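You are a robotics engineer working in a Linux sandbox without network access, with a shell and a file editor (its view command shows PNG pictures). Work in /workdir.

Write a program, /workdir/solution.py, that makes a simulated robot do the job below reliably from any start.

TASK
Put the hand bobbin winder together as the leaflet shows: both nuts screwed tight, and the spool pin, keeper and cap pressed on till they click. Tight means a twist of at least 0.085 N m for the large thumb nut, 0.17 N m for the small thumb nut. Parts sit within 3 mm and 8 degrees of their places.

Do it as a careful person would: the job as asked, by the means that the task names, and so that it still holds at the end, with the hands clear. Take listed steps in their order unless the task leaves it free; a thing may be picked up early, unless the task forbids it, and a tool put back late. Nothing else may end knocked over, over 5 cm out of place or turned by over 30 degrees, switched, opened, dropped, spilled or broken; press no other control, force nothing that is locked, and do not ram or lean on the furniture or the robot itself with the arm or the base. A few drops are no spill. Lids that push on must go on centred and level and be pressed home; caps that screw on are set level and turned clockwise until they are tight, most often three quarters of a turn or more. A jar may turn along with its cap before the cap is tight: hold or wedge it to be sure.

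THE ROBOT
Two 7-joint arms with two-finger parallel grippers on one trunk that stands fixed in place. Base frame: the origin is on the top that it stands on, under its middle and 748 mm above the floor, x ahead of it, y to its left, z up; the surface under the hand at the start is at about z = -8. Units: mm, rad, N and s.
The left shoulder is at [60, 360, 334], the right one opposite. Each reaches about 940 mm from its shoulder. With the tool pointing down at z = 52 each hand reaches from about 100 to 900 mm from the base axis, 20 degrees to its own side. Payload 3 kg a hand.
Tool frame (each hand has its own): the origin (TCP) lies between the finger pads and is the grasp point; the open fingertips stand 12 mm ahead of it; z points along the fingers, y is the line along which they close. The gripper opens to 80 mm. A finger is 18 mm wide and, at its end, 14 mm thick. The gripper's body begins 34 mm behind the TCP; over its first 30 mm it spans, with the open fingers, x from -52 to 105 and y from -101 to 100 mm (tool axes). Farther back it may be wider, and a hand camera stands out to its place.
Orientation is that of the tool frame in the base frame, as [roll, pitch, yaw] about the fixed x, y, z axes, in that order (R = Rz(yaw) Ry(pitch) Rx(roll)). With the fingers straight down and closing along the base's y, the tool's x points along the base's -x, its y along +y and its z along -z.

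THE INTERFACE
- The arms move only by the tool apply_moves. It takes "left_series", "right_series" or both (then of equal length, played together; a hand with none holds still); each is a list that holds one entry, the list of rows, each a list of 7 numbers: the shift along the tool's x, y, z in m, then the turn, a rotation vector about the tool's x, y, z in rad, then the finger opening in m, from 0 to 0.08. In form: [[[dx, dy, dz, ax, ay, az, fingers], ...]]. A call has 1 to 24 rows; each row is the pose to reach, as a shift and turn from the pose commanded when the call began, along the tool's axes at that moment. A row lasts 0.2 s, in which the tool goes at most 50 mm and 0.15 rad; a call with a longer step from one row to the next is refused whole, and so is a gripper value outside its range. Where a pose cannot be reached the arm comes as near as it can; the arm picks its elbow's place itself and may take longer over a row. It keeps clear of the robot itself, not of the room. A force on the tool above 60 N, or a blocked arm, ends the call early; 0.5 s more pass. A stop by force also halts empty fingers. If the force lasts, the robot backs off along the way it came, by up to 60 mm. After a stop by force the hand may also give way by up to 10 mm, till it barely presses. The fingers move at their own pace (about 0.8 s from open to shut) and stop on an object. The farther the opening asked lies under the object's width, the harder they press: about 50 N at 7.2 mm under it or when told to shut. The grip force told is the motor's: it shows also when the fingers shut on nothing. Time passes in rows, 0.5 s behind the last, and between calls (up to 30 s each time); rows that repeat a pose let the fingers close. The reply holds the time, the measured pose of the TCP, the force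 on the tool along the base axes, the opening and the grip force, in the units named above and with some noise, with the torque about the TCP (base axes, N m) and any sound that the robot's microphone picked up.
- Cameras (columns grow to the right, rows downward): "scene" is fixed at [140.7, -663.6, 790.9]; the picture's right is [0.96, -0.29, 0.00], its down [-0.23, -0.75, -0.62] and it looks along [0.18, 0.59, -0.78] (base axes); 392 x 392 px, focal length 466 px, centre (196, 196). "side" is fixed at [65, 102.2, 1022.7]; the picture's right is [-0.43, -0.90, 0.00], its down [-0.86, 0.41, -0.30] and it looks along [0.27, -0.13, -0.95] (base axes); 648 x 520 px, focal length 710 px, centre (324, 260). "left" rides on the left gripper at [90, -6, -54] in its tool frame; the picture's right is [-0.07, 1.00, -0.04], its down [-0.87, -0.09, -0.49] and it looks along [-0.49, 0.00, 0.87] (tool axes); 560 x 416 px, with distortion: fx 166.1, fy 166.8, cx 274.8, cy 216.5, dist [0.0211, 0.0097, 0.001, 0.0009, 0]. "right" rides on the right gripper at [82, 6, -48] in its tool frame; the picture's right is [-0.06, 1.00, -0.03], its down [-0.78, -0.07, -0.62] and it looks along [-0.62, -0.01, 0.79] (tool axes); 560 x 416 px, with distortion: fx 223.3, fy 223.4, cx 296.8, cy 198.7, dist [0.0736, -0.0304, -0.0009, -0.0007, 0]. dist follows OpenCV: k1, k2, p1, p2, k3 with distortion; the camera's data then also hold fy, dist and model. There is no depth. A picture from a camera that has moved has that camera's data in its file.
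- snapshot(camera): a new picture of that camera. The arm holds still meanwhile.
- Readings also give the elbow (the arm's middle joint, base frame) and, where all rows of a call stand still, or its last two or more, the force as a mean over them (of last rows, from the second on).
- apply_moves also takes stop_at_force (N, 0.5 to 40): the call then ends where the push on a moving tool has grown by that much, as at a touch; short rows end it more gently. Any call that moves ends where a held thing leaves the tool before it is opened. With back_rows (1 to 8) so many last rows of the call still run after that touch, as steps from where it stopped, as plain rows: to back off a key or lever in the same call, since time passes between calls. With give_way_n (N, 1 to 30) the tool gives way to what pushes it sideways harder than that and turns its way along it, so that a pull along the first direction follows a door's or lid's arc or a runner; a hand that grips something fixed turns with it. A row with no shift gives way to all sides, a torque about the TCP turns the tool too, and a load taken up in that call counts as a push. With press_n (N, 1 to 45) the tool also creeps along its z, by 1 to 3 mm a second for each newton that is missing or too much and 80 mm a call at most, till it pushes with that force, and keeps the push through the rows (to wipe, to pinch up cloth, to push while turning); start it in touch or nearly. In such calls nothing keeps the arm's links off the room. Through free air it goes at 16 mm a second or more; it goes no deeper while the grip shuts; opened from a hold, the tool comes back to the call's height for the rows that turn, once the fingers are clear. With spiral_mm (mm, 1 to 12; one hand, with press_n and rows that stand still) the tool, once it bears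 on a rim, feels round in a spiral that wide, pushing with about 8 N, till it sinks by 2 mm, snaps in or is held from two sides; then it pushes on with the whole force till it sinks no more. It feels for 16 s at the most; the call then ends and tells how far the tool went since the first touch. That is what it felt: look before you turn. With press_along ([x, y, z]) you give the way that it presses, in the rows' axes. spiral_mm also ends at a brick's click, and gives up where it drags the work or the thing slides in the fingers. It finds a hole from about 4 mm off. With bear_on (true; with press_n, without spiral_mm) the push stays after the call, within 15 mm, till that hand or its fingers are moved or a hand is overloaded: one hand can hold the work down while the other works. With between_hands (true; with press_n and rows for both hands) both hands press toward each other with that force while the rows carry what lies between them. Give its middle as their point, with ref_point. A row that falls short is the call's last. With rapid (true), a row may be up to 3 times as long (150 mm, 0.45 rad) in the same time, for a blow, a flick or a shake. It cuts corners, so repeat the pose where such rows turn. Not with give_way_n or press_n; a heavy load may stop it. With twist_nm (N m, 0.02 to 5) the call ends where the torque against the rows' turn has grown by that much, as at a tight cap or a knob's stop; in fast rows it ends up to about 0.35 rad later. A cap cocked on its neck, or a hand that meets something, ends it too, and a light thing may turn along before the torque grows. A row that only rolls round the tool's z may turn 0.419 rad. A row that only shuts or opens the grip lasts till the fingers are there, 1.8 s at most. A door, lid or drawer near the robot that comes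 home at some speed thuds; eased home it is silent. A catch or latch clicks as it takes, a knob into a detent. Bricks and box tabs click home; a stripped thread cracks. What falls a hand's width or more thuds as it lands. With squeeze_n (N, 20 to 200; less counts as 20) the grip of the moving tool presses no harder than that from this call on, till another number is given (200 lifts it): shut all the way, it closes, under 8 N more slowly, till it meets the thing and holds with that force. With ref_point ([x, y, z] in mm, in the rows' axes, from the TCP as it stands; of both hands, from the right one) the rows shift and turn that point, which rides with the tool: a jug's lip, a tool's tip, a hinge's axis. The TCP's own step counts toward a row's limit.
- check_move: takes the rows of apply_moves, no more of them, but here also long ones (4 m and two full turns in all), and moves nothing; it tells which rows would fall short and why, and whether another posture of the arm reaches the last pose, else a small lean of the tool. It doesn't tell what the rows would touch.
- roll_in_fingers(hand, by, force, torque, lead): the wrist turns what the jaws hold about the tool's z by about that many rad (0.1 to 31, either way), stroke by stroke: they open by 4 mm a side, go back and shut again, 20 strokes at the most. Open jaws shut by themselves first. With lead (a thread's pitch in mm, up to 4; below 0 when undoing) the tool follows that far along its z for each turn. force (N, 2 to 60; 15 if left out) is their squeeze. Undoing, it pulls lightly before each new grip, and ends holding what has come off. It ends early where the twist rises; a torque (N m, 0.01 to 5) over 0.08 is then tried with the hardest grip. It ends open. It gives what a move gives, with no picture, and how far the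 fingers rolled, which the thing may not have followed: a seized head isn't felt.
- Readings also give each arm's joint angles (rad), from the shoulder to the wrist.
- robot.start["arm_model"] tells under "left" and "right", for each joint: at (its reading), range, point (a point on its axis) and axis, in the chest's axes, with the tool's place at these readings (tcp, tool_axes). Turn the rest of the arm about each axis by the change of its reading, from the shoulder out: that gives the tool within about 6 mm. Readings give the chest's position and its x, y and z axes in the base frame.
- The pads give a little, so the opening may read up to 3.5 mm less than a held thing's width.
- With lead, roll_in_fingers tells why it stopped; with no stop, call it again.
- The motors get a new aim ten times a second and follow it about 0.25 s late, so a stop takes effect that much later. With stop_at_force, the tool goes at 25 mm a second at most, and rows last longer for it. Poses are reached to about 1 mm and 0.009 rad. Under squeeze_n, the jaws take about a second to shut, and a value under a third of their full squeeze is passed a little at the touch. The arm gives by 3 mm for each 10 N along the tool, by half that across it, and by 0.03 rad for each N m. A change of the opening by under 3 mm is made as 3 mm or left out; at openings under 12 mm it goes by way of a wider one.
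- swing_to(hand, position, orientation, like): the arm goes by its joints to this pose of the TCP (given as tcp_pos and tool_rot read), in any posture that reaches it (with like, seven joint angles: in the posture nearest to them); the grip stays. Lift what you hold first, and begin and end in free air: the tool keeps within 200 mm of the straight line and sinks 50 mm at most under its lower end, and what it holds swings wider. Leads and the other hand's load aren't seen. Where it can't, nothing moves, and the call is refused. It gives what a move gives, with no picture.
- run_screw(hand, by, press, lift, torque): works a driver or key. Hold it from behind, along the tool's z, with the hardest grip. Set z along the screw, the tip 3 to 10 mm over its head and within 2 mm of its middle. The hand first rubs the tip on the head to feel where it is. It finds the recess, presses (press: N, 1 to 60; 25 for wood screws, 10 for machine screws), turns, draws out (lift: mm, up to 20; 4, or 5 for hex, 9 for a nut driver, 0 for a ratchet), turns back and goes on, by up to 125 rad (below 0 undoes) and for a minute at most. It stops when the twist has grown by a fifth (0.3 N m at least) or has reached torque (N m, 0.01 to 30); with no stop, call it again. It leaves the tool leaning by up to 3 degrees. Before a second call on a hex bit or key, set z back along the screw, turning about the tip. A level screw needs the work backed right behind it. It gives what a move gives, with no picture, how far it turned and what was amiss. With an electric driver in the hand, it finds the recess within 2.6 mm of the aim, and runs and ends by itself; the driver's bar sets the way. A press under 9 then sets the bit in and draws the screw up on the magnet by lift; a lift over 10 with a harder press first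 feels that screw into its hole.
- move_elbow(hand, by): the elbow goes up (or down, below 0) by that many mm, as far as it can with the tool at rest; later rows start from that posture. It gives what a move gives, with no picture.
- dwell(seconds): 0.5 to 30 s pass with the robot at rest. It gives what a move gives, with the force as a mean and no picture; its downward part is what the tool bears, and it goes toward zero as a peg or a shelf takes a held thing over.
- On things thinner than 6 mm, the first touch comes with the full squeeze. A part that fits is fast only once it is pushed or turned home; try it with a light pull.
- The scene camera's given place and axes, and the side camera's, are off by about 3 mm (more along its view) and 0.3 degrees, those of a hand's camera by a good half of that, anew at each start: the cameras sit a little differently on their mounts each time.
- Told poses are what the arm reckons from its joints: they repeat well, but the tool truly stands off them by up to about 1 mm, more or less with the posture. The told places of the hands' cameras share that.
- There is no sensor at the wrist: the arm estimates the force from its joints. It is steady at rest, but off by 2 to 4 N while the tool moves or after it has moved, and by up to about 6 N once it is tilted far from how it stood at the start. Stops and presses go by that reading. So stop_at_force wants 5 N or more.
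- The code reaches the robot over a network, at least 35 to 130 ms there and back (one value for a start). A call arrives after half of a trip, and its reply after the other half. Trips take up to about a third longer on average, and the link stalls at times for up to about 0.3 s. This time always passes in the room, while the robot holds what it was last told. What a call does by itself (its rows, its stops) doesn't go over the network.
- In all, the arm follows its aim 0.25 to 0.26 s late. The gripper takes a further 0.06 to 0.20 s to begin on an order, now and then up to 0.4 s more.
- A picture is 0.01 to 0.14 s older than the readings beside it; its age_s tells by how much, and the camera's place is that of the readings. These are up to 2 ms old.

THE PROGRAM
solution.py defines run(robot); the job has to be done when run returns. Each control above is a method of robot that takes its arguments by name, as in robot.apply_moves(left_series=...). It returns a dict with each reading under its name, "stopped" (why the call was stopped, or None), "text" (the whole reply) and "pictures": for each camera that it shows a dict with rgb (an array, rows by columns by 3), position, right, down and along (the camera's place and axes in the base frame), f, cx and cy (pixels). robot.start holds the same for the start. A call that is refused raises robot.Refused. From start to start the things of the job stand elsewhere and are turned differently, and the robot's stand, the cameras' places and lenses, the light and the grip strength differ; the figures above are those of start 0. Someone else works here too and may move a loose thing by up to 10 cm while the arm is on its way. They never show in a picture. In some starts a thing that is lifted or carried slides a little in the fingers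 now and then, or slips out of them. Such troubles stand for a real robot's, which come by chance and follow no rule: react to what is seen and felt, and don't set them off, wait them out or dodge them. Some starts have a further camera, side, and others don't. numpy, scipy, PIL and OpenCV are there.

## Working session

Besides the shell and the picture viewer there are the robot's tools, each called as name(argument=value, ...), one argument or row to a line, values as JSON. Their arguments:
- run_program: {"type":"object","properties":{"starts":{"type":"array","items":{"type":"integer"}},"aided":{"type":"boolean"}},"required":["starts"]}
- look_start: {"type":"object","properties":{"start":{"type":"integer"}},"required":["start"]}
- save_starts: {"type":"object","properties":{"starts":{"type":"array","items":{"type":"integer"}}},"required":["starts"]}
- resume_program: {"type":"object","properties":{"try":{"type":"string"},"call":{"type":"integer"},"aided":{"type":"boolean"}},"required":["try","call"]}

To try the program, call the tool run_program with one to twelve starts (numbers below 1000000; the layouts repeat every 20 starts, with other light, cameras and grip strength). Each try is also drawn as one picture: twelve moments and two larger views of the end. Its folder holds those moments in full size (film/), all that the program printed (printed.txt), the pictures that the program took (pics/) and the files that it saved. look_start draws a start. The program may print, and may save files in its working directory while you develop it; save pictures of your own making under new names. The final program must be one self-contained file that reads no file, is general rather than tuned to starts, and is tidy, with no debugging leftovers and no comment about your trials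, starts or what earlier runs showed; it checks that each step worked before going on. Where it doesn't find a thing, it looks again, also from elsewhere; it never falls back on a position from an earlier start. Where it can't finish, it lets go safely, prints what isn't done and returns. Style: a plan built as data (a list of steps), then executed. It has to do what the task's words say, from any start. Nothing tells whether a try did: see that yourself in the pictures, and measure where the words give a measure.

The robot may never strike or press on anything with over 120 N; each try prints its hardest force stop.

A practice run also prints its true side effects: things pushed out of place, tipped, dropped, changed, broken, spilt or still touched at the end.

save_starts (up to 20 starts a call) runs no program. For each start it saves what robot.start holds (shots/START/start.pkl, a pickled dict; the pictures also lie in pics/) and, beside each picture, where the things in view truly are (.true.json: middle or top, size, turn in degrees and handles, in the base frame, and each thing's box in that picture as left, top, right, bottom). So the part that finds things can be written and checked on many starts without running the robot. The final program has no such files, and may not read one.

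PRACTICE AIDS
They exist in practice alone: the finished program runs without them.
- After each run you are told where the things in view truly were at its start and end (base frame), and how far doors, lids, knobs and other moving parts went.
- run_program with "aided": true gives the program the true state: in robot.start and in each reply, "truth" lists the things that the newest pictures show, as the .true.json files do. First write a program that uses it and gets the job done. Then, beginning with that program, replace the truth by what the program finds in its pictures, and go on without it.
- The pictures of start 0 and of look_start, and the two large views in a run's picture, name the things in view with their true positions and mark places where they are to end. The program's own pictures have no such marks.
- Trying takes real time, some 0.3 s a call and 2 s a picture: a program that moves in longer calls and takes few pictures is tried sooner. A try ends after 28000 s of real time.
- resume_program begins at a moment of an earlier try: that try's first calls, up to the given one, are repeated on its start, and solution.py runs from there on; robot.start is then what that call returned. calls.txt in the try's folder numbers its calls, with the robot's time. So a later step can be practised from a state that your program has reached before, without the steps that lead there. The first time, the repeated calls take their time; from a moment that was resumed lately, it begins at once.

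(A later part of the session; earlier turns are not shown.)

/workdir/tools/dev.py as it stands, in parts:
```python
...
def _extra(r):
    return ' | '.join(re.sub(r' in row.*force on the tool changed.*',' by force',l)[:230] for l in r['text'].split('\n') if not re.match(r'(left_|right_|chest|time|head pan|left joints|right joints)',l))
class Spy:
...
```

run_program(
  starts=[40,41,42,43,44,45,46,47,48,49,50,51],
  aided=true,
)

```text
start 40: the simulator could not run this start; take another

start 41: the program ran to its end; ended at 723 s after 332 calls; force stops 0; side effects: none; picture: runs/015_start41/film.png
truly, at the start (base frame, mm): crank wheel middle [388.0, -160.0, 22.0], turned -123.0 degrees; drive spindle middle [441.0, -33.0, 36.0], turned 71.0 degrees; long-arm bobbin middle [290.0, -308.0, 10.0], turned -60.0 degrees; tension disc middle [308.0, 297.0, 19.0], turned 102.0 degrees; tension disc middle [306.0, 362.0, 19.0], turned -69.0 degrees; tension spring middle [430.0, 345.0, 13.0], turned 110.0 degrees; large spool middle [427.0, 208.0, 34.0], turned 139.0 degrees; large thumb nut middle [306.0, -142.0, 12.0], turned -10.0 degrees; bobbin keeper middle [496.0, -318.0, 3.0], turned 2.0 degrees; small thumb nut middle [416.0, 403.0, 12.0], turned -81.0 degrees; spool pin middle [332.0, 469.0, 13.0], turned 82.0 degrees; spool cap middle [346.0, -308.0, 13.0], turned -11.0 degrees; bobbin winder leaflet middle [580.0, 117.0, 128.0], turned -88.0 degrees; project board middle [318.0, 56.0, 9.0], turned -88.0 degrees; winder base middle [286.0, 55.0, 41.0], turned -88.0 degrees
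truly, at the end (base frame, mm): crank wheel middle [291.0, 9.0, 55.0], turned -67.0 degrees; drive spindle middle [262.0, 65.0, 56.0], turned 163.0 degrees; long-arm bobbin middle [262.0, 66.0, 72.0], turned 12.0 degrees; tension disc middle [308.0, 297.0, 19.0], turned 102.0 degrees; tension disc middle [305.0, 362.0, 19.0], turned -69.0 degrees; tension spring middle [430.0, 345.0, 13.0], turned 110.0 degrees; large spool middle [427.0, 208.0, 34.0], turned 139.0 degrees; large thumb nut middle [291.0, 9.0, 72.0], turned -16.0 degrees; bobbin keeper middle [262.0, 65.0, 85.0], turned 107.0 degrees; small thumb nut middle [416.0, 403.0, 12.0], turned -81.0 degrees; spool pin middle [329.0, 470.0, 13.0], turned 115.0 degrees; spool cap middle [346.0, -308.0, 13.0], turned -11.0 degrees; laundry tub middle [555.0, -840.0, 33.0], turned -84.0 degrees
tension disc: the right arm fell short of its goal
tension disc: the right arm fell short of its goal
tension disc: the right arm fell short of its goal
tension disc: the right arm fell short of its goal
tension disc: the right arm fell short of its goal
Stopped: it could not be brought to its post. Not done: tension disc, tension disc, tension spring, small thumb nut, spool pin, large spool, spool cap
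confirmed 5 real 991 cpu 41

start 42: the simulator could not run this start; take another

start 43: the program ran to its end; ended at 2067 s after 1192 calls; force stops 1, the hardest at 66 N; side effects: none; picture: runs/015_start43/film.png
truly, at the start (base frame, mm): crank wheel middle [396.0, -235.0, 28.0], turned -110.0 degrees; drive spindle middle [400.0, 64.0, 42.0], turned -28.0 degrees; long-arm bobbin middle [293.0, 361.0, 15.0], turned 29.0 degrees; tension disc middle [333.0, 253.0, 24.0], turned -84.0 degrees; tension disc middle [333.0, 321.0, 24.0], turned -83.0 degrees; tension spring middle [278.0, 192.0, 17.0], turned 71.0 degrees; large spool middle [470.0, 1.0, 40.0], turned -23.0 degrees; large thumb nut middle [502.0, -258.0, 7.0], turned 18.0 degrees; bobbin keeper middle [497.0, -303.0, 7.0], turned 105.0 degrees; small thumb nut middle [286.0, -172.0, 16.0], turned 51.0 degrees; spool pin middle [472.0, 371.0, 16.0], turned -174.0 degrees; spool cap middle [342.0, -365.0, 18.0], turned -14.0 degrees; bobbin winder leaflet middle [605.0, -1.0, 133.0], turned -91.0 degrees; project board middle [330.0, 2.0, 14.0], turned -91.0 degrees; winder base middle [296.0, 3.0, 47.0], turned -91.0 degrees
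truly, at the end (base frame, mm): crank wheel middle [305.0, -48.0, 61.0], turned -6.0 degrees; drive spindle middle [279.0, 13.0, 63.0], turned -7.0 degrees; long-arm bobbin middle [279.0, 13.0, 80.0], turned 20.0 degrees; tension disc middle [271.0, 78.0, 46.0], turned 20.0 degrees; tension disc middle [332.0, 334.0, 18.0], turned -88.0 degrees; tension spring middle [287.0, 190.0, 17.0], turned 70.0 degrees; large spool middle [476.0, -4.0, 40.0], turned -24.0 degrees; large thumb nut middle [305.0, -48.0, 80.0], turned -132.0 degrees; bobbin keeper middle [279.0, 13.0, 93.0], turned -162.0 degrees; small thumb nut middle [290.0, -173.0, 16.0], turned 51.0 degrees; spool pin middle [474.0, 385.0, 16.0], turned 95.0 degrees; spool cap middle [343.0, -367.0, 18.0], turned -15.0 degrees; laundry tub middle [521.0, -905.0, 38.0], turned -87.0 degrees
long-arm bobbin: the right arm fell short of its goal
tension disc: it was not found
tension disc: it was not found
tension disc: it was not found
tension disc: it was not found
tension disc: it was not found
Stopped: it could not be brought to its post. Not done: tension disc, tension spring, small thumb nut, spool pin, large spool, spool cap
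confirmed 6 real 2934 cpu 183

start 44: the program ran to its end; ended at 1256 s after 498 calls; force stops 2, the hardest at 64 N; side effects: none; picture: runs/015_start44/film.png
truly, at the start (base frame, mm): crank wheel middle [492.0, -90.0, 28.0], turned -133.0 degrees; drive spindle middle [478.0, 149.0, 42.0], turned 17.0 degrees; long-arm bobbin middle [302.0, -272.0, 15.0], turned 26.0 degrees; tension disc middle [394.0, 303.0, 24.0], turned -98.0 degrees; tension disc middle [396.0, 372.0, 24.0], turned -91.0 degrees; tension spring middle [525.0, -300.0, 17.0], turned 72.0 degrees; large spool middle [512.0, 78.0, 40.0], turned 179.0 degrees; large thumb nut middle [313.0, -149.0, 16.0], turned -14.0 degrees; bobbin keeper middle [449.0, 437.0, 17.0], turned 13.0 degrees; small thumb nut middle [411.0, 416.0, 16.0], turned 30.0 degrees; spool pin middle [327.0, 337.0, 22.0], turned 148.0 degrees; spool cap middle [527.0, -199.0, 18.0], turned -155.0 degrees; bobbin winder leaflet middle [664.0, 43.0, 132.0], turned -91.0 degrees; project board middle [389.0, 49.0, 14.0], turned -91.0 degrees
truly, at the end (base frame, mm): crank wheel middle [357.0, 0.0, 62.0], turned -45.0 degrees; drive spindle middle [329.0, 62.0, 64.0], turned 20.0 degrees; long-arm bobbin middle [329.0, 62.0, 81.0], turned 71.0 degrees; tension disc middle [322.0, 129.0, 51.0], turned -130.0 degrees; tension disc middle [322.0, 129.0, 46.0], turned -100.0 degrees; tension spring middle [322.0, 127.0, 61.0], turned 88.0 degrees; large spool middle [512.0, 78.0, 40.0], turned 179.0 degrees; large thumb nut middle [357.0, 1.0, 81.0], turned 115.0 degrees; bobbin keeper middle [329.0, 62.0, 94.0], turned -57.0 degrees; small thumb nut middle [322.0, 129.0, 76.0], turned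 -140.0 degrees; spool pin middle [328.0, 340.0, 22.0], turned 99.0 degrees; spool cap middle [527.0, -199.0, 18.0], turned -155.0 degrees; laundry tub middle [569.0, -860.0, 34.0], turned -87.0 degrees
Stopped: it did not get tight. Not done: small thumb nut, spool pin, large spool, spool cap
confirmed 8 real 2959 cpu 82

start 45: the program ran to its end; ended at 847 s after 415 calls; force stops 1, the hardest at 124 N; side effects: none; picture: runs/015_start45/film.png
truly, at the start (base frame, mm): crank wheel middle [514.0, -248.0, 23.0], turned 72.0 degrees; drive spindle middle [514.0, 28.0, 37.0], turned 4.0 degrees; long-arm bobbin middle [451.0, 322.0, 10.0], turned -14.0 degrees; tension disc middle [377.0, 187.0, 19.0], turned -67.0 degrees; tension disc middle [369.0, 256.0, 19.0], turned 96.0 degrees; tension spring middle [359.0, 324.0, 13.0], turned 150.0 degrees; large spool middle [529.0, -132.0, 35.0], turned -174.0 degrees; large thumb nut middle [349.0, -423.0, 12.0], turned -43.0 degrees; bobbin keeper middle [549.0, -411.0, 12.0], turned 124.0 degrees; small thumb nut middle [384.0, -269.0, 12.0], turned -22.0 degrees; spool pin middle [513.0, 231.0, 18.0], turned -103.0 degrees; spool cap middle [446.0, -429.0, 13.0], turned -95.0 degrees; bobbin winder leaflet middle [679.0, -35.0, 128.0], turned -84.0 degrees; winder base middle [372.0, -70.0, 43.0], turned -84.0 degrees; project board middle [406.0, -67.0, 9.0], turned -84.0 degrees
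truly, at the end (base frame, mm): crank wheel middle [381.0, -119.0, 58.0], turned 115.0 degrees; drive spindle middle [346.0, -62.0, 59.0], turned -27.0 degrees; long-arm bobbin middle [346.0, -62.0, 76.0], turned -20.0 degrees; tension disc middle [330.0, 3.0, 42.0], turned -46.0 degrees; tension disc middle [331.0, 3.0, 47.0], turned 107.0 degrees; tension spring middle [297.0, 322.0, 13.0], turned 150.0 degrees; large spool middle [529.0, -132.0, 35.0], turned -174.0 degrees; large thumb nut middle [381.0, -120.0, 76.0], turned -139.0 degrees; bobbin keeper middle [346.0, -62.0, 89.0], turned 179.0 degrees; small thumb nut middle [384.0, -269.0, 12.0], turned -22.0 degrees; spool pin middle [514.0, 231.0, 18.0], turned -103.0 degrees; spool cap middle [446.0, -429.0, 13.0], turned -95.0 degrees
truly, parts that move: door lever turns from 0 (shut) to 40 (open) degrees: -0 at the start, -0 to -0 on the way, -0 at the end
tension spring: the right arm fell short of its goal
tension spring: the right arm fell short of its goal
tension spring: the right arm fell short of its goal
tension spring: the right arm fell short of its goal
tension spring: the right arm fell short of its goal
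Stopped: it could not be brought to its post. Not done: tension spring, small thumb nut, spool pin, large spool, spool cap
confirmed 7 real 1287 cpu 49

start 46: the simulator could not run this start; take another

start 47: the program did not end by itself; ended at 670 s after 342 calls; force stops 0; side effects: handwinder spindle on the floor; picture: runs/015_start47/film.png
truly, at the start (base frame, mm): crank wheel middle [444.0, -250.0, 21.0], turned 76.0 degrees; drive spindle middle [405.0, 71.0, 35.0], turned 154.0 degrees; long-arm bobbin middle [409.0, -424.0, 8.0], turned 113.0 degrees; tension disc middle [386.0, 180.0, 17.0], turned -111.0 degrees; tension disc middle [392.0, 248.0, 17.0], turned -101.0 degrees; tension spring middle [304.0, 161.0, 11.0], turned 122.0 degrees; large spool middle [482.0, -86.0, 33.0], turned 102.0 degrees; large thumb nut middle [315.0, -231.0, 10.0], turned 68.0 degrees; bobbin keeper middle [286.0, -394.0, 10.0], turned -145.0 degrees; small thumb nut middle [512.0, 257.0, 10.0], turned -131.0 degrees; spool pin middle [349.0, 337.0, 12.0], turned 106.0 degrees; spool cap middle [339.0, -449.0, 11.0], turned 61.0 degrees; bobbin winder leaflet middle [638.0, -95.0, 126.0], turned -95.0 degrees; project board middle [364.0, -72.0, 7.0], turned -95.0 degrees; winder base middle [330.0, -69.0, 41.0], turned -95.0 degrees
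truly, at the end (base frame, mm): crank wheel middle [329.0, -117.0, 55.0], turned 149.0 degrees; drive spindle middle [363.0, 797.0, -736.0], turned -86.0 degrees; long-arm bobbin middle [409.0, -424.0, 8.0], turned 113.0 degrees; tension disc middle [386.0, 180.0, 17.0], turned -111.0 degrees; tension disc middle [392.0, 248.0, 17.0], turned -101.0 degrees; tension spring middle [304.0, 162.0, 11.0], turned 122.0 degrees; large spool middle [482.0, -86.0, 33.0], turned 102.0 degrees; large thumb nut middle [329.0, -117.0, 73.0], turned -18.0 degrees; bobbin keeper middle [286.0, -394.0, 10.0], turned -145.0 degrees; small thumb nut middle [512.0, 257.0, 10.0], turned -131.0 degrees; spool pin middle [347.0, 337.0, 12.0], turned 134.0 degrees; spool cap middle [339.0, -449.0, 11.0], turned 61.0 degrees
drive spindle: it slipped out of the fingers
drive spindle: it was not found

start 48: the program ran to its end; ended at 869 s after 411 calls; force stops 0; side effects: none; picture: runs/015_start48/film.png
truly, at the start (base frame, mm): crank wheel middle [446.0, -227.0, 20.0], turned 21.0 degrees; drive spindle middle [413.0, -36.0, 34.0], turned -62.0 degrees; long-arm bobbin middle [421.0, -364.0, 7.0], turned 26.0 degrees; tension disc middle [321.0, 256.0, 16.0], turned -95.0 degrees; tension disc middle [314.0, 324.0, 16.0], turned -98.0 degrees; tension spring middle [261.0, 361.0, 10.0], turned -101.0 degrees; large spool middle [444.0, 201.0, 32.0], turned 71.0 degrees; large thumb nut middle [322.0, -376.0, 9.0], turned -20.0 degrees; bobbin keeper middle [362.0, -346.0, 9.0], turned 38.0 degrees; small thumb nut middle [268.0, 263.0, 9.0], turned -140.0 degrees; spool pin middle [461.0, 365.0, 9.0], turned 139.0 degrees; spool cap middle [309.0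, -157.0, 10.0], turned -57.0 degrees; bobbin winder leaflet middle [620.0, 30.0, 125.0], turned -84.0 degrees; project board middle [347.0, 2.0, 6.0], turned -84.0 degrees; winder base middle [313.0, -2.0, 40.0], turned -84.0 degrees
truly, at the end (base frame, mm): crank wheel middle [321.0, -51.0, 54.0], turned -120.0 degrees; drive spindle middle [287.0, 7.0, 56.0], turned 9.0 degrees; long-arm bobbin middle [288.0, 7.0, 73.0], turned 96.0 degrees; tension disc middle [272.0, 73.0, 39.0], turned 118.0 degrees; tension disc middle [271.0, 73.0, 44.0], turned 87.0 degrees; tension spring middle [261.0, 361.0, 10.0], turned -101.0 degrees; large spool middle [444.0, 201.0, 32.0], turned 71.0 degrees; large thumb nut middle [322.0, -51.0, 73.0], turned 167.0 degrees; bobbin keeper middle [287.0, 7.0, 86.0], turned 70.0 degrees; small thumb nut middle [268.0, 263.0, 9.0], turned -140.0 degrees; spool pin middle [461.0, 365.0, 9.0], turned 165.0 degrees; spool cap middle [309.0, -157.0, 10.0], turned -57.0 degrees
truly, parts that move: door lever turns from 0 (shut) to 40 (open) degrees: -0 at the start, -0 to -0 on the way, -0 at the end
tension spring: the right arm fell short of its goal
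tension spring: the right arm fell short of its goal
tension spring: the right arm fell short of its goal
tension spring: the right arm fell short of its goal
tension spring: the right arm fell short of its goal
Stopped: it could not be brought to its post. Not done: tension spring, small thumb nut, spool pin, large spool, spool cap
confirmed 7 real 1118 cpu 47

start 49: the program ran to its end; ended at 1129 s after 488 calls; force stops 0; side effects: none; picture: runs/015_start49/film.png
truly, at the start (base frame, mm): crank wheel middle [462.0, -222.0, 21.0], turned -121.0 degrees; drive spindle middle [319.0, 61.0, 35.0], turned 25.0 degrees; long-arm bobbin middle [505.0, -318.0, 8.0], turned -136.0 degrees; tension disc middle [318.0, 168.0, 17.0], turned -65.0 degrees; tension disc middle [312.0, 235.0, 17.0], turned -100.0 degrees; tension spring middle [460.0, -402.0, 11.0], turned 27.0 degrees; large spool middle [471.0, 84.0, 33.0], turned -130.0 degrees; large thumb nut middle [373.0, -417.0, 10.0], turned -98.0 degrees; bobbin keeper middle [396.0, 223.0, 10.0], turned 91.0 degrees; small thumb nut middle [278.0, 208.0, 10.0], turned 150.0 degrees; spool pin middle [240.0, 260.0, 15.0], turned 43.0 degrees; spool cap middle [505.0, -396.0, 11.0], turned 135.0 degrees; bobbin winder leaflet middle [616.0, -56.0, 126.0], turned -84.0 degrees; project board middle [342.0, -83.0, 7.0], turned -84.0 degrees; winder base middle [309.0, -86.0, 40.0], turned -84.0 degrees
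truly, at the end (base frame, mm): crank wheel middle [316.0, -135.0, 55.0], turned 44.0 degrees; drive spindle middle [282.0, -78.0, 56.0], turned 41.0 degrees; long-arm bobbin middle [282.0, -78.0, 73.0], turned -67.0 degrees; tension disc middle [267.0, -13.0, 39.0], turned -31.0 degrees; tension disc middle [267.0, -13.0, 44.0], turned -17.0 degrees; tension spring middle [267.0, -13.0, 54.0], turned 91.0 degrees; large spool middle [471.0, 84.0, 33.0], turned -130.0 degrees; large thumb nut middle [316.0, -135.0, 73.0], turned -71.0 degrees; bobbin keeper middle [282.0, -78.0, 86.0], turned 86.0 degrees; small thumb nut middle [267.0, -13.0, 68.0], turned 135.0 degrees; spool pin middle [242.0, 257.0, 15.0], turned -6.0 degrees; spool cap middle [505.0, -396.0, 11.0], turned 135.0 degrees
truly, parts that move: door lever turns from 0 (shut) to 40 (open) degrees: -0 at the start, -0 to -0 on the way, -0 at the end
spool pin: the right arm fell short of its goal
spool pin: the right arm fell short of its goal
spool pin: the right arm fell short of its goal
spool pin: the right arm fell short of its goal
spool pin: the right arm fell short of its goal
Stopped: it could not be brought to its post. Not done: spool pin, large spool, spool cap
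confirmed 9 real 2497 cpu 96

start 50: the simulator could not run this start; take another

start 51: the program ran to its end; ended at 1395 s after 611 calls; force stops 0; side effects: none; picture: runs/015_start51/film.png
truly, at the start (base frame, mm): crank wheel middle [437.0, -207.0, 17.0], turned 68.0 degrees; drive spindle middle [385.0, 155.0, 31.0], turned -146.0 degrees; long-arm bobbin middle [414.0, 263.0, 5.0], turned 30.0 degrees; tension disc middle [371.0, 246.0, 14.0], turned 111.0 degrees; tension disc middle [370.0, 312.0, 14.0], turned 108.0 degrees; tension spring middle [379.0, 377.0, 8.0], turned -133.0 degrees; large spool middle [488.0, 99.0, 29.0], turned 63.0 degrees; large thumb nut middle [469.0, -389.0, 7.0], turned 128.0 degrees; bobbin keeper middle [511.0, -379.0, 7.0], turned 20.0 degrees; small thumb nut middle [293.0, -149.0, 7.0], turned 106.0 degrees; spool pin middle [480.0, 356.0, 12.0], turned -21.0 degrees; spool cap middle [308.0, -342.0, 8.0], turned -139.0 degrees; bobbin winder leaflet middle [650.0, 6.0, 123.0], turned -89.0 degrees; project board middle [375.0, 1.0, 4.0], turned -89.0 degrees; winder base middle [342.0, 0.0, 37.0], turned -89.0 degrees
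truly, at the end (base frame, mm): crank wheel middle [345.0, -45.0, 50.0], turned 139.0 degrees; drive spindle middle [316.0, 13.0, 52.0], turned -120.0 degrees; long-arm bobbin middle [316.0, 13.0, 68.0], turned -18.0 degrees; tension disc middle [306.0, 77.0, 35.0], turned 117.0 degrees; tension disc middle [306.0, 78.0, 40.0], turned 136.0 degrees; tension spring middle [306.0, 78.0, 50.0], turned -138.0 degrees; large spool middle [371.0, 85.0, 72.0], turned 18.0 degrees; large thumb nut middle [345.0, -44.0, 68.0], turned -162.0 degrees; bobbin keeper middle [316.0, 13.0, 81.0], turned 89.0 degrees; small thumb nut middle [306.0, 77.0, 64.0], turned 54.0 degrees; spool pin middle [370.0, 84.0, 67.0], turned 115.0 degrees; spool cap middle [370.0, 84.0, 109.0], turned -110.0 degrees
The winder is put together.
confirmed 12 real 2998 cpu 99
```

```bash
cd /workdir && ./dv 015_start45 "STEP tension spring" | head -24; echo; ./dv 015_start41 "STEP tension disc" | head -8; echo;  ./dv 015_start48 "STEP tension spring" | head -7; echo; ./dv 015_start43 "STEP long-arm" | head -16
```

```text
 699 #346 STEP tension spring
 701 #347 left [329.5,3.5,139.9] F [1.1,0.8,0.5] M -0.26 w 80.0 stops so far: 1,the hardest at 124 N
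 704 #348 left [358.9,324.3,139.1] F [2.0,0.4,1.9] M -0.09 w 80.0 stops so far: 1,the hardest at 124 N
 705 #349 swing_to left [359.6,323.7,140.0] F [1.7,0.7,1.1] M -0.01 w 80.0 stops so far: 1,the hardest at 124 N
 706 #350 left [359.8,323.8,140.0] F [0.0,1.1,0.1] M 0.02 w 80.0 stops so far: 1,the hardest at 124 N
 708 #352 left [368.3,267.5,64.6] F [0.3,-0.4,0.0] M -0.05 w 80.0 stops so far: 1,the hardest at 124 N
 709 #354 left [358.6,323.5,64.7] F [1.9,1.0,-0.2] M -0.02 w 80.0 stops so far: 1,the hardest at 124 N
 709 #355 follow 46 tension spring [359.18 323.3 13.29] GONE
 711 #356 left [359.3,323.5,140.0] F [1.1,0.1,0.8] M -0.16 w 80.0 stops so far: 1,the hardest at 124 N
 712 #358 left [368.2,267.1,64.7] F [2.0,-0.2,0.2] M 0.0 w 80.0 stops so far: 1,the hardest at 124 N
 714 #360 left [358.8,323.6,64.6] F [2.5,0.1,-0.3] M -0.17 w 80.0 stops so far: 1,the hardest at 124 N
 714 #361 follow 47 tension spring [359.18 323.3 13.29] [-63.03 -1.45 -1.41] ax [0. 0. 1.] q 0.60 TRUE-est [0.9 0.2 1.1] tilt 0
 717 #362 left [359.3,324.1,140.1] F [0.9,0.7,-2.0] M -0.25 w 80.0 stops so far: 1,the hardest at 124 N
 722 #363 left [361.3,619.7,289.9] F [1.0,0.4,0.4] M -0.14 w 80.0 stops so far: 1,the hardest at 124 N
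 723 #364 left [361.5,619.3,290.1] F [1.1,0.2,0.4] M -0.15 w 80.0 stops so far: 1,the hardest at 124 N
 728 #365 right [304.8,187.9,160.9] F [0.8,1.0,-0.1] M 0.08 w 79.7 stops so far: 1,the hardest at 124 N
 731 #366 right [296.2,310.1,141.8] F [0.6,-1.3,0.5] M -0.08 w 79.7 right hand out of reach,approached as far as the arm can: row 4 (row 4: the arm would meet the other arm; short by 12.0 mm and 0.035 rad) | st
 731 #366 off aim right [0.25 -12.15 1.9 ] [296.2 310.1 141.8] [2.02 -0.15 0. ] [0.49 1.45 1.49 1.29 -1.46 1.67 -0.22]
 731 #366 PRINT tension spring: the right arm fell short of its goal
 732 #367 left [361.4,619.4,290.1] F [1.0,-0.3,0.4] M 0.04 w 80.0 stops so far: 1,the hardest at 124 N
 733 #368 right [296.1,310.3,142.2] F [1.1,-1.1,0.4] M -0.01 w 79.7 stops so far: 1,the hardest at 124 N
 733 #368 off aim right [0.15 -11.95 2.3 ] [296.1 310.3 142.2] [2.02 -0.15 0. ] [0.49 1.45 1.49 1.29 -1.46 1.67 -0.22]
 739 #369 right [353.0,-515.7,273.2] F [-0.6,0.4,1.0] M -0.02 w 79.7 stops so far: 1,the hardest at 124 N
 740 #370 right [359.7,-619.6,289.6] F [-0.9,-1.2,0.1] M -0.06 w 79.7 stops so far: 1,the hardest at 124 N

 590 #278 STEP tension disc
 595 #280 right [302.0,264.0,138.7] F [-0.7,-2.8,-1.9] M 0.14 w 79.8 right hand out of reach,approached as far as the arm can: row 7 (row 7: the arm would meet the other arm; short by 34.0 mm and 0.052 rad)
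 597 #281 right [306.9,285.5,138.8] F [-1.2,-2.1,0.0] M 0.33 w 79.8 right hand out of reach,approached as far as the arm can: row 1 (row 1: the arm would meet the other arm; short by 11.0 mm and 0.017 rad)
 597 #281 off aim right [-1.53 -11.41 -0.15] [306.9 285.5 138.8] [1.99 -0.3 0. ] [0.51 1.39 1.42 1.28 -1.42 1.76 -0.23]
 597 #281 PRINT tension disc: the right arm fell short of its goal
 599 #283 off aim right [-1.73 -11.11 -0.25] [306.7 285.8 138.7] [1.99 -0.3 0. ] [0.51 1.39 1.42 1.28 -1.42 1.76 -0.23]
 612 #286 swing_to right [360.6,-620.0,290.0] F [-1.6,-1.8,0.3] M 0.09 w 79.8 
 621 #289 right [308.6,284.7,139.9] F [0.8,-2.8,0.8] M 0.15 w 79.8 right hand out of reach,approached as far as the arm can: row 3 (row 3: the arm would meet the other arm; short by 12.0 mm and 0.035 rad)

 726 #359 STEP tension spring
 738 #363 swing_to left [360.3,620.7,290.0] F [-1.0,1.5,2.4] M 0.02 w 80.0 
 748 #366 right [270.4,327.5,141.3] F [-0.3,-1.7,0.1] M -0.04 w 80.0 right hand out of reach,approached as far as the arm can: row 5 (row 5: the arm would meet the other arm; short by 34.0 mm and 0.035 rad)
 749 #367 right [270.6,327.4,141.3] F [-0.1,-1.3,0.2] M 0.02 w 80.0 right hand out of reach,approached as far as the arm can: row 1 (row 1: the arm would meet the other arm; short by 35.0 mm and 0.052 rad)
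 749 #367 PRINT tension spring: the right arm fell short of its goal
 763 #372 swing_to right [360.3,-621.0,290.9] F [0.2,-1.9,-1.1] M 0.02 w 80.0 
 773 #375 right [265.4,315.5,142.0] F [-0.8,-1.3,0.2] M 0.1 w 80.0 right hand out of reach,approached as far as the arm can: row 4 (row 4: the arm would meet the other arm; short by 11.0 mm and 0.017 rad)

 463 #188 STEP long-arm bobbin
 470 #190 right [291.5,349.9,144.6] F [-0.1,-1.9,-0.1] M 0.01 w 80.0 right hand out of reach,approached as far as the arm can: row 10 (row 10: the arm would meet the other arm; short by 10.0 mm and 0.0 rad)
 470 #190 off aim right [-2.26 -11.11 -0.8 ] [291.5 349.9 144.6] [2.04 0. 0. ] [0.68 1.08 0.92 1.24 -0.85 1.21 -0.42]
 470 #190 PRINT long-arm bobbin: the right arm fell short of its goal
 472 #192 off aim right [-2.36 -10.01 -0.7 ] [291.4 351. 144.7] [2.04 0. 0. ] [0.68 1.09 0.92 1.24 -0.85 1.21 -0.43]
 487 #196 swing_to right [359.7,-620.4,290.3] F [1.0,-0.3,-1.3] M -0.09 w 80.0 
 500 #202 swing_to right [312.3,325.0,70.7] F [-0.6,-0.5,0.6] M -0.15 w 80.0 
 504 #206 follow 18 long-arm bobbin [293.76 361.01 14.91] GONE
 510 #210 swing_to right [311.8,325.4,70.3] F [0.3,-2.0,-0.5] M -0.09 w 80.0 
 513 #214 follow 19 long-arm bobbin [293.76 361.01 14.91] GONE
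 531 #218 swing_to right [360.3,-619.9,290.2] F [0.4,-0.2,-1.4] M 0.16 w 80.0 
 539 #222 swing_to left [470.4,19.9,195.6] F [2.4,1.9,0.0] M 0.12 w 80.0 
 560 #238 swing_to right [469.8,-19.8,194.8] F [0.0,-2.4,-1.8] M -0.24 w 80.0 
 574 #251 stock 20 9 of 9 [('pool cap',342,-364,18),('n keeper',497,-303,7),('humb nut',286,-171,17),('ge spool',470,1,40),('pool pin',473,370,17,'L'),('m bobbin',304,359,15),('ion disc',342,251,23),('ion disc'
 592 #258 follow 21 long-arm bobbin [304.4 358.95 14.82] [-1.59 0.07 0.95] ax [0. 0. 1.] q 0.79 TRUE-est [1.2 -0. -0.8] tilt 0
 592 #258 stance right [302.81 359.03 23.84] [2.23 0. 0. ] cost 2.3
```

```bash
cd /workdir && ./dv 015_start47 "STEP drive" | head -14; echo; ./dv 015_start44 "STEP small" | head -40; grep -h "INHAND" runs/015*/dev.txt | head -30; grep -h "sight_load" runs/015*/dev.txt | grep -v "0. 0. 0."
```

```text
 432 #165 STEP drive spindle
 438 #172 follow 13 drive spindle [404.23 71.14 34.16] [-0.11 0.26 0.56] ax [0. 0. 1.] q 0.85 TRUE-est [0.9 -0.4 0.3] tilt 0
 438 #172 stance left [404.13 71.4 44.78] [-1.48 0. 0. ] cost 1.6
 448 #177 left {'squeeze_n': 200.0} [403.7,71.3,44.6] F [0.2,-1.5,0.3] M 0.26 w 16.3 
 448 #177 held [0.23 0. 41.88] tilt 0.004
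 450 #178 left [403.8,71.4,70.2] F [-0.9,-1.0,-0.9] M 0.1 w 4.3 stopped in row 5 (left hand): the held thing left the tool
 450 #178 PRINT drive spindle: it slipped out of the fingers
 459 #182 swing_to left [359.8,620.5,289.6] F [0.3,-1.3,-0.3] M 0.35 w 4.6 
 462 #184 left [360.3,619.2,290.5] F [-1.0,-1.2,-0.1] M 0.17 w 79.9 heard: thud,thud
 468 #186 swing_to left [469.8,19.8,194.7] F [-0.3,-1.6,-0.2] M 0.04 w 79.9 
 489 #202 swing_to right [470.3,-19.8,194.9] F [-2.8,0.7,-1.4] M -0.22 w 79.9 
 502 #215 stock 14 9 of 10 [('m bobbin',410,-424,8),('pool cap',340,-449,11),('n keeper',287,-394,9),('humb nut',512,256,10),('ge spool',483,-86,33),('ion disc',385,180,17),('ion disc',391,247,17),('pool pin',3
 519 #226 swing_to left [470.0,490.2,194.9] F [0.9,-2.1,0.3] M 0.11 w 79.9 
 540 #242 swing_to right [469.7,-489.5,194.7] F [-0.4,1.0,-0.7] M -0.09 w 79.9 

 718 #373 STEP small thumb nut
 720 #374 right [322.7,128.8,143.7] F [-1.1,0.3,-1.2] M -0.11 w 79.5 stops so far: 2,the hardest at 64 N
 725 #375 right [359.1,-620.2,288.1] F [-1.6,0.7,-0.2] M -0.13 w 79.5 stops so far: 2,the hardest at 64 N
 727 #376 swing_to right [360.5,-620.0,289.5] F [-0.9,-1.4,-0.7] M -0.02 w 79.5 stops so far: 2,the hardest at 64 N
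 728 #377 right [359.3,-620.2,290.9] F [-0.1,-1.3,-1.2] M -0.14 w 79.5 stops so far: 2,the hardest at 64 N
 732 #378 left [410.4,417.4,143.6] F [-0.1,2.3,1.2] M 0.09 w 79.8 stops so far: 2,the hardest at 64 N
 733 #380 left [430.4,360.3,68.4] F [2.1,2.4,1.4] M -0.15 w 79.8 stops so far: 2,the hardest at 64 N
 734 #382 left [410.4,416.9,68.5] F [1.6,1.4,0.5] M -0.21 w 79.8 stops so far: 2,the hardest at 64 N
 734 #383 follow 45 small thumb nut [410.7 416.79 16.04] [0.05 -0.23 0.66] ax [0. 0. 1.] q 0.81 TRUE-est [0.2 -0.6 -0.7] tilt 0
 734 #383 stance left [410.75 416.56 25.77] [-1.23 0. 0. ] cost 1.4
 737 #384 left [410.4,416.9,68.4] F [1.6,1.5,0.5] M -0.19 w 33.9 stops so far: 2,the hardest at 64 N
 739 #385 left [411.0,417.1,31.7] F [2.2,-0.2,0.0] M 0.02 w 33.9 stops so far: 2,the hardest at 64 N
 741 #386 left [410.6,417.2,25.5] F [0.4,1.2,1.9] M -0.04 w 33.9 stops so far: 2,the hardest at 64 N
 742 #387 left [410.4,416.3,26.1] F [-0.9,1.6,-0.1] M 0.05 w 33.9 stops so far: 2,the hardest at 64 N
 744 #388 left [411.2,416.6,25.6] F [0.9,-0.1,1.3] M -0.02 w 33.9 stops so far: 2,the hardest at 64 N
 746 #389 left [410.5,416.4,26.0] F [1.5,2.6,1.6] M -0.11 w 33.9 stops so far: 2,the hardest at 64 N
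 748 #390 left {'squeeze_n': 200.0} [410.5,416.3,26.0] F [1.3,2.5,1.7] M -0.1 w 23.4 stops so far: 2,the hardest at 64 N
 748 #390 held [0.1 0. 16.15] tilt -0.004
 749 #391 left [410.5,416.9,50.6] F [1.5,1.8,-0.6] M -0.25 w 23.4 stops so far: 2,the hardest at 64 N
 751 #392 left [409.9,416.5,143.5] F [1.2,2.6,2.3] M -0.06 w 23.4 stops so far: 2,the hardest at 64 N
 754 #393 left [369.9,96.6,143.2] F [1.2,2.1,1.8] M -0.11 w 23.4 stops so far: 2,the hardest at 64 N
 755 #394 swing_to left [370.1,95.7,144.4] F [1.9,2.4,0.0] M -0.18 w 23.4 stops so far: 2,the hardest at 64 N
 756 #395 left [369.8,97.0,121.6] F [2.8,1.8,0.9] M 0.14 w 23.4 stops so far: 2,the hardest at 64 N
 758 #397 left [322.5,128.9,121.4] F [2.9,2.3,0.2] M 0.02 w 23.4 stops so far: 2,the hardest at 64 N
 758 #398 fit 46 locate_base base d [0.24 -0.1 0.37] w [0. 0. 0.44] q 0.89 s 0.9771
 758 #398 sight_load 47 [0. 0. 0.]
 760 #399 left [323.3,128.4,99.7] F [1.8,1.3,0.2] M 0.03 w 23.4 stops so far: 2,the hardest at 64 N
 762 #400 left [322.2,127.9,99.8] F [0.9,1.7,0.9] M -0.01 w 23.4 stops so far: 2,the hardest at 64 N
 763 #401 left [323.0,128.4,99.0] F [0.7,1.8,0.6] M -0.06 w 23.4 stops so far: 2,the hardest at 64 N
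 765 #402 left [322.6,127.9,99.3] F [1.4,1.9,1.3] M -0.07 w 23.4 stops so far: 2,the hardest at 64 N
 767 #403 left [322.6,127.9,99.9] F [2.1,1.5,0.0] M -0.12 w 23.4 stops so far: 2,the hardest at 64 N
 769 #404 left [323.2,128.4,99.6] F [0.9,1.3,0.9] M -0.07 w 23.4 stops so far: 2,the hardest at 64 N
 770 #405 left [322.9,128.4,99.6] F [1.8,2.2,1.0] M -0.06 w 23.4 stops so far: 2,the hardest at 64 N
 773 #406 left [322.5,128.5,90.8] F [2.4,3.2,2.3] M -0.04 w 23.4 stops so far: 2,the hardest at 64 N | stopped by force
 773 #406 lowered [-80.41 -34.28 66.85] rest 67 [-1.5 0. 0. ]
 774 #407 left [322.9,127.6,90.6] F [2.1,2.2,2.2] M -0.07 w 33.4 stops so far: 2,the hardest at 64 N
 775 #408 left [322.7,127.8,98.1] F [2.8,2.4,0.9] M -0.17 w 33.4 stops so far: 2,the hardest at 64 N
 777 #409 left [323.0,127.8,92.4] F [2.2,2.1,0.2] M -0.06 w 33.4 stops so far: 2,the hardest at 64 N
 830 #410 roll_in_fingers left [323.0,128.4,91.5] F [1.7,2.8,0.3] M -0.07 w 37.8 stops so far: 2,the hardest at 64 N | fingers rolled: 12.566 | strokes: 6
 830 #411 left [323.1,128.7,96.5] F [2.1,1.9,-0.5] M -0.13 w 37.8 stops so far: 2,the hardest at 64 N
1038 #478   INHAND true-kin (tool) [ 0.1 -0.3 -2.4] tilt 0 kin 0
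1040 #480   INHAND true-kin (tool) [ 0.9 -0.1 -1.7] tilt 0 kin 0
1053 #488   INHAND true-kin (tool) [ 0.7  0.4 -2.1] tilt 0 kin 0
 442 #174   INHAND true-kin (tool) [ 0.6 -1.  -1.4] tilt 1 kin 0
 527 #251   INHAND true-kin (tool) [ 0.7  0.4 -1.9] tilt 0 kin 0
 694 #357   INHAND true-kin (tool) [  3.5  -0.3 -10.5] tilt 0 kin 0
 695 #359   INHAND true-kin (tool) [  4.    0.3 -10.1] tilt 0 kin 0
 132 #82   INHAND true-kin (tool) [ 1.9 -0.8 -0.8] tilt 0 kin 0
 177 #113   INHAND true-kin (tool) [ 2.2 -0.8 -0.8] tilt 0 kin 0
 178 #115   INHAND true-kin (tool) [ 2.  -0.2 -0.9] tilt 0 kin 0
 542 #243   INHAND true-kin (tool) [ 1.2 -0.6 -1.4] tilt 0 kin 1
 208 #134   INHAND true-kin (tool) [ 0.5 -0.1 -2.3] tilt 0 kin 0
 209 #136   INHAND true-kin (tool) [ 0.3  0.1 -2. ] tilt 0 kin 0
 608 #266   INHAND true-kin (tool) [-0.1  0.2 -2.1] tilt 0 kin 0
 609 #268   INHAND true-kin (tool) [ 0.5  0.3 -2.2] tilt 0 kin 0
 135 #81   INHAND true-kin (tool) [0.9 0.3 6.6] tilt 2 kin 0
 136 #83   INHAND true-kin (tool) [0.6 0.2 6.6] tilt 2 kin 0
 204 #121   INHAND true-kin (tool) [ 1.2  0.9 -1.4] tilt 0 kin 0
 176 #113   INHAND true-kin (tool) [ 1.4  0.4 -1.5] tilt 0 kin 0
 408 #174   INHAND true-kin (tool) [-0.2  0.1 -2.1] tilt 1 kin 0
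 696 #359   INHAND true-kin (tool) [-0.4 -0.2 -1.8] tilt 0 kin 0
 136 #83   sight_load 5 [0.   0.01 6.41]
```

```bash
cd /workdir && sed -i "s/chest|time|head pan/chest|time|stops so far|head pan/" tools/dev.py; for r in runs/015*/dev.txt; do sed -i -E '/apply_moves (left|right)  .*w [0-9.]+ stops so far: [0-9]+, the hardest at [0-9]+ N$/d; s/stops so far: [0-9]+, the hardest at ([0-9]+) N/S\1/' $r; done; W=300 ./dv 015_start45 "STEP tension disc" | sed -n '9,26p'; echo; W=260 ./dv 015_start44 "STEP tension spring" | head -60 | grep -v "swing"
```

```text
 643 #307 sight_load 38 [0. 0. 0.]
 652 #310 left [330.2,3.2,51.9] F [2.7,-0.4,1.2] M -0.02 w 32.0 S124 | stopped by force
 652 #310 lowered [-79.38 -33.71 35.21] rest 34.8 [-1.51 0.15 -0.01]
 660 #317 fit 39 locate_base base d [0.02 0.53 0.17] w [0. 0. 0.1] q 0.78 s 0.9831
 660 #317 fit 40 <genexpr> tension disc d [0.38 -0.73 0.75] w [0. 0. 0.] q 0.58 TRUE-est [-0.3 -0.1 -0.1] tilt 0
 660 #317 STEP tension disc
 666 #324 follow 41 tension disc [369.41 255.03 19.63] [0.3 1.28 -0.08] ax [0. 0. 1.] q 0.80 TRUE-est [0.3 -0.3 -0.5] tilt 0
 666 #324 stance left [369.7 256.31 28.16] [-1.51 0. 0. ] cost 2.0
 675 #329 left {'squeeze_n': 200.0} [370.2,256.4,28.4] F [0.1,1.3,-0.4] M 0.01 w 32.0 S124
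 675 #329 held [-0.11 -0. 11.26] tilt -0.004
 682 #333 swing_to left [382.2,-18.5,140.1] F [0.7,0.1,1.1] M -0.25 w 32.0 S124
 684 #337 fit 42 locate_base base d [0.31 -0.83 -1.07] w [0. 0. 0.14] q 0.78 s 0.9870
 684 #337 sight_load 43 [0. 0. 0.]
 692 #339 left [330.3,3.4,56.3] F [1.5,1.0,1.7] M 0.09 w 32.0 S124 | stopped by force
 692 #339 lowered [-80.06 -33.51 41.87] rest 40.2 [-1.31 -0.01 0. ]
 699 #346 fit 44 locate_base base d [-0.32 0.3 0.63] w [0. 0. -0.14] q 0.80 s 0.9868
 699 #346 fit 45 <genexpr> tension disc d [0.22 -0.26 0.91] w [0. 0. 0.] q 0.52 TRUE-est [1. -0.3 0.2] tilt 0
 699 #346 STEP tension spring

 640 #330 STEP tension spring
 655 #339 follow 40 tension spring [526.67 -298.92 6.98] [-0.33 1.31 0.52] ax [0. 0. 1.] q 0.52 TRUE-est [-1.3 -2.4 9.5] tilt 0
 655 #339 stance right [526.45 -297.18 15.63] [1.32 -0.15 0. ] cost 3.0
 664 #343 off aim right [-0.35 -0.22 7.17] [526.1 -297.4 22.8] [1.32 -0.15 0. ] [-0.11 0.47 0.21 2.38 -0.6 0.42 -0.68]
 672 #344 off aim right [-0.4 -0.53 10.97] [526.4 -297.5 22.6] [1.32 -0.15 0. ] [-0.12 0.47 0.21 2.38 -0.59 0.42 -0.69]
 674 #345 off aim right [-0.23 -0.82 13.37] [526.6 -297.6 22.6] [1.32 -0.15 0. ] [-0.12 0.47 0.21 2.38 -0.59 0.42 -0.7 ]
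 676 #346 off aim right [-0.05 -1.07 15.67] [526.7 -297.6 22.5] [1.32 -0.15 0. ] [-0.12 0.47 0.22 2.38 -0.58 0.43 -0.7 ]
 677 #347 off aim right [0.18 -1.28 17.57] [526.8 -297.6 22.4] [1.32 -0.15 0. ] [-0.12 0.48 0.22 2.38 -0.58 0.43 -0.7 ]
 679 #348 right [527.3,-297.3,22.7] F [-2.1,1.1,6.2] M 0.1 w 23.7 S60 | stopped in row 6 (right hand): the force on the tool passed its limit at 60 N (the readings are from after the stop)
 681 #349 right [529.1,-296.8,22.3] F [-1.4,-0.8,9.0] M 0.02 w 23.7 S64 | stopped in row 6 (right hand): the force on the tool passed its limit at 64 N (the readings are from after the stop)
 683 #350 right {'squeeze_n': 20} [530.0,-297.3,23.0] F [3.0,-2.8,6.1] M -0.07 w 14.2 S64
 683 #350 held [-1.86 0. 23.56] tilt -0.129
 694 #357 INHAND true-kin (tool) [3.5 -0.3 -10.5] tilt 0 kin 0
 695 #359 INHAND true-kin (tool) [4. 0.3 -10.1] tilt 0 kin 0
 695 #359 fit 41 locate_base base d [-0.21 -0.22 -0.77] w [0. 0. -0.33] q 0.89 s 0.9787
 695 #359 sight_load 42 [0. 0. 0.]
 711 #366 lowered [-80.53 -34.18 38.88] rest 44.6 [1.66 -0.13 0. ]
 718 #373 fit 43 locate_base base d [0.06 -0.08 0.22] w [0. 0. -0.07] q 0.89 s 0.9782
 718 #373 fit 44 <genexpr> tension spring d [-0.12 0.05 -0.85] w [0. 0. 0.] q 0.52 TRUE-est [0.1 -2.5 2.2] tilt 0
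 718 #373 STEP small thumb nut
 734 #383 follow 45 small thumb nut [410.7 416.79 16.04] [0.05 -0.23 0.66] ax [0. 0. 1.] q 0.81 TRUE-est [0.2 -0.6 -0.7] tilt 0
 734 #383 stance left [410.75 416.56 25.77] [-1.23 0. 0. ] cost 1.4
 748 #390 left {'squeeze_n': 200.0} [410.5,416.3,26.0] F [1.3,2.5,1.7] M -0.1 w 23.4 S64
 748 #390 held [0.1 0. 16.15] tilt -0.004
 758 #398 fit 46 locate_base base d [0.24 -0.1 0.37] w [0. 0. 0.44] q 0.89 s 0.9771
 758 #398 sight_load 47 [0. 0. 0.]
 773 #406 left [322.5,128.5,90.8] F [2.4,3.2,2.3] M -0.04 w 23.4 S64 | stopped by force
 773 #406 lowered [-80.41 -34.28 66.85] rest 67 [-1.5 0. 0. ]
 830 #410 roll_in_fingers left [323.0,128.4,91.5] F [1.7,2.8,0.3] M -0.07 w 37.8 S64 | fingers rolled: 12.566 | strokes: 6
 885 #413 roll_in_fingers left [322.9,128.5,87.2] F [3.0,1.3,0.5] M -0.2 w 37.8 S64 | fingers rolled: 12.566 | strokes: 6
 967 #421 roll_in_fingers left [322.5,128.7,87.0] F [1.8,0.3,1.4] M 0.1 w 37.6 S64 | fingers rolled: 11.921 | strokes: 8 | stopped: the twist at the wrist rose to the torque asked for
 977 #427 left {'squeeze_n': 200} [322.6,128.4,87.8] F [3.0,1.4,0.4] M -0.05 w 23.7 S64
 982 #428 left {'twist_nm': 0.371} [322.7,128.9,87.9] F [1.8,2.4,2.0] M 0.14 w 23.4 S64
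 983 #429 dwell right [359.5,-620.0,290.5] F [-1.3,-1.5,-1.1] M -0.09 w 79.5 S64
 984 #430 dwell right [359.5,-620.0,290.5] F [-1.1,-1.4,-1.1] M -0.11 w 79.5 S64
 985 #431 dwell right [359.5,-620.0,290.5] F [-1.2,-1.5,-1.1] M -0.09 w 79.5 S64
 986 #432 dwell right [359.5,-620.0,290.5] F [-1.1,-1.5,-1.2] M -0.1 w 79.5 S64
1008 #436 roll_in_fingers left [322.5,128.5,87.7] F [1.7,1.5,-0.3] M -0.15 w 37.9 S64 | fingers rolled: 0.855 | strokes: 2 | stopped: the twist at the wrist rose to the torque asked for
1012 #439 left {'squeeze_n': 200} [322.4,128.7,87.9] F [1.8,0.7,2.0] M -0.06 w 23.7 S64
1016 #440 left {'twist_nm': 0.371} [322.5,129.2,87.9] F [2.5,0.0,1.3] M -0.05 w 23.5 S64
1018 #441 dwell right [359.5,-620.0,290.5] F [-1.0,-1.6,-1.2] M -0.1 w 79.5 S64
1020 #442 dwell right [359.5,-619.9,290.5] F [-1.1,-1.5,-1.1] M -0.09 w 79.5 S64
1021 #443 dwell right [359.5,-619.9,290.5] F [-1.1,-1.5,-1.2] M -0.09 w 79.5 S64
1022 #444 dwell right [359.5,-620.0,290.5] F [-1.1,-1.6,-1.1] M -0.12 w 79.5 S64
1052 #453 roll_in_fingers left [322.4,128.6,87.8] F [1.5,1.3,1.4] M -0.01 w 37.9 S64 | fingers rolled: 0.663 | strokes: 2 | stopped: the twist at the wrist rose to the torque asked for
1058 #456 left {'squeeze_n': 200} [322.6,128.8,87.4] F [-0.2,0.5,1.5] M -0.06 w 23.7 S64
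1064 #457 left {'twist_nm': 0.371} [322.6,129.1,87.4] F [2.7,0.9,-0.5] M -0.01 w 23.4 S64
1066 #458 dwell right [359.5,-620.0,290.5] F [-1.2,-1.4,-1.2] M -0.1 w 79.5 S64
1067 #459 dwell right [359.5,-620.0,290.5] F [-1.2,-1.5,-1.1] M -0.1 w 79.5 S64
1069 #460 dwell right [359.5,-620.0,290.5] F [-1.3,-1.5,-1.0] M -0.12 w 79.5 S64
1070 #461 dwell right [359.5,-620.0,290.5] F [-1.2,-1.3,-1.2] M -0.12 w 79.5 S64
1096 #468 roll_in_fingers left [322.4,128.7,87.7] F [0.4,0.6,1.1] M -0.14 w 37.8 S64 | fingers rolled: 0.663 | strokes: 2 | stopped: the twist at the wrist rose to the torque asked for
1104 #472 left {'squeeze_n': 200} [322.4,129.0,88.2] F [3.2,0.4,0.7] M -0.01 w 23.7 S64
1110 #473 left {'twist_nm': 0.371} [322.5,129.1,88.1] F [0.9,1.8,2.6] M 0.16 w 23.5 S64
1111 #474 dwell right [359.5,-620.0,290.5] F [-1.2,-1.5,-1.0] M -0.09 w 79.5 S64
```

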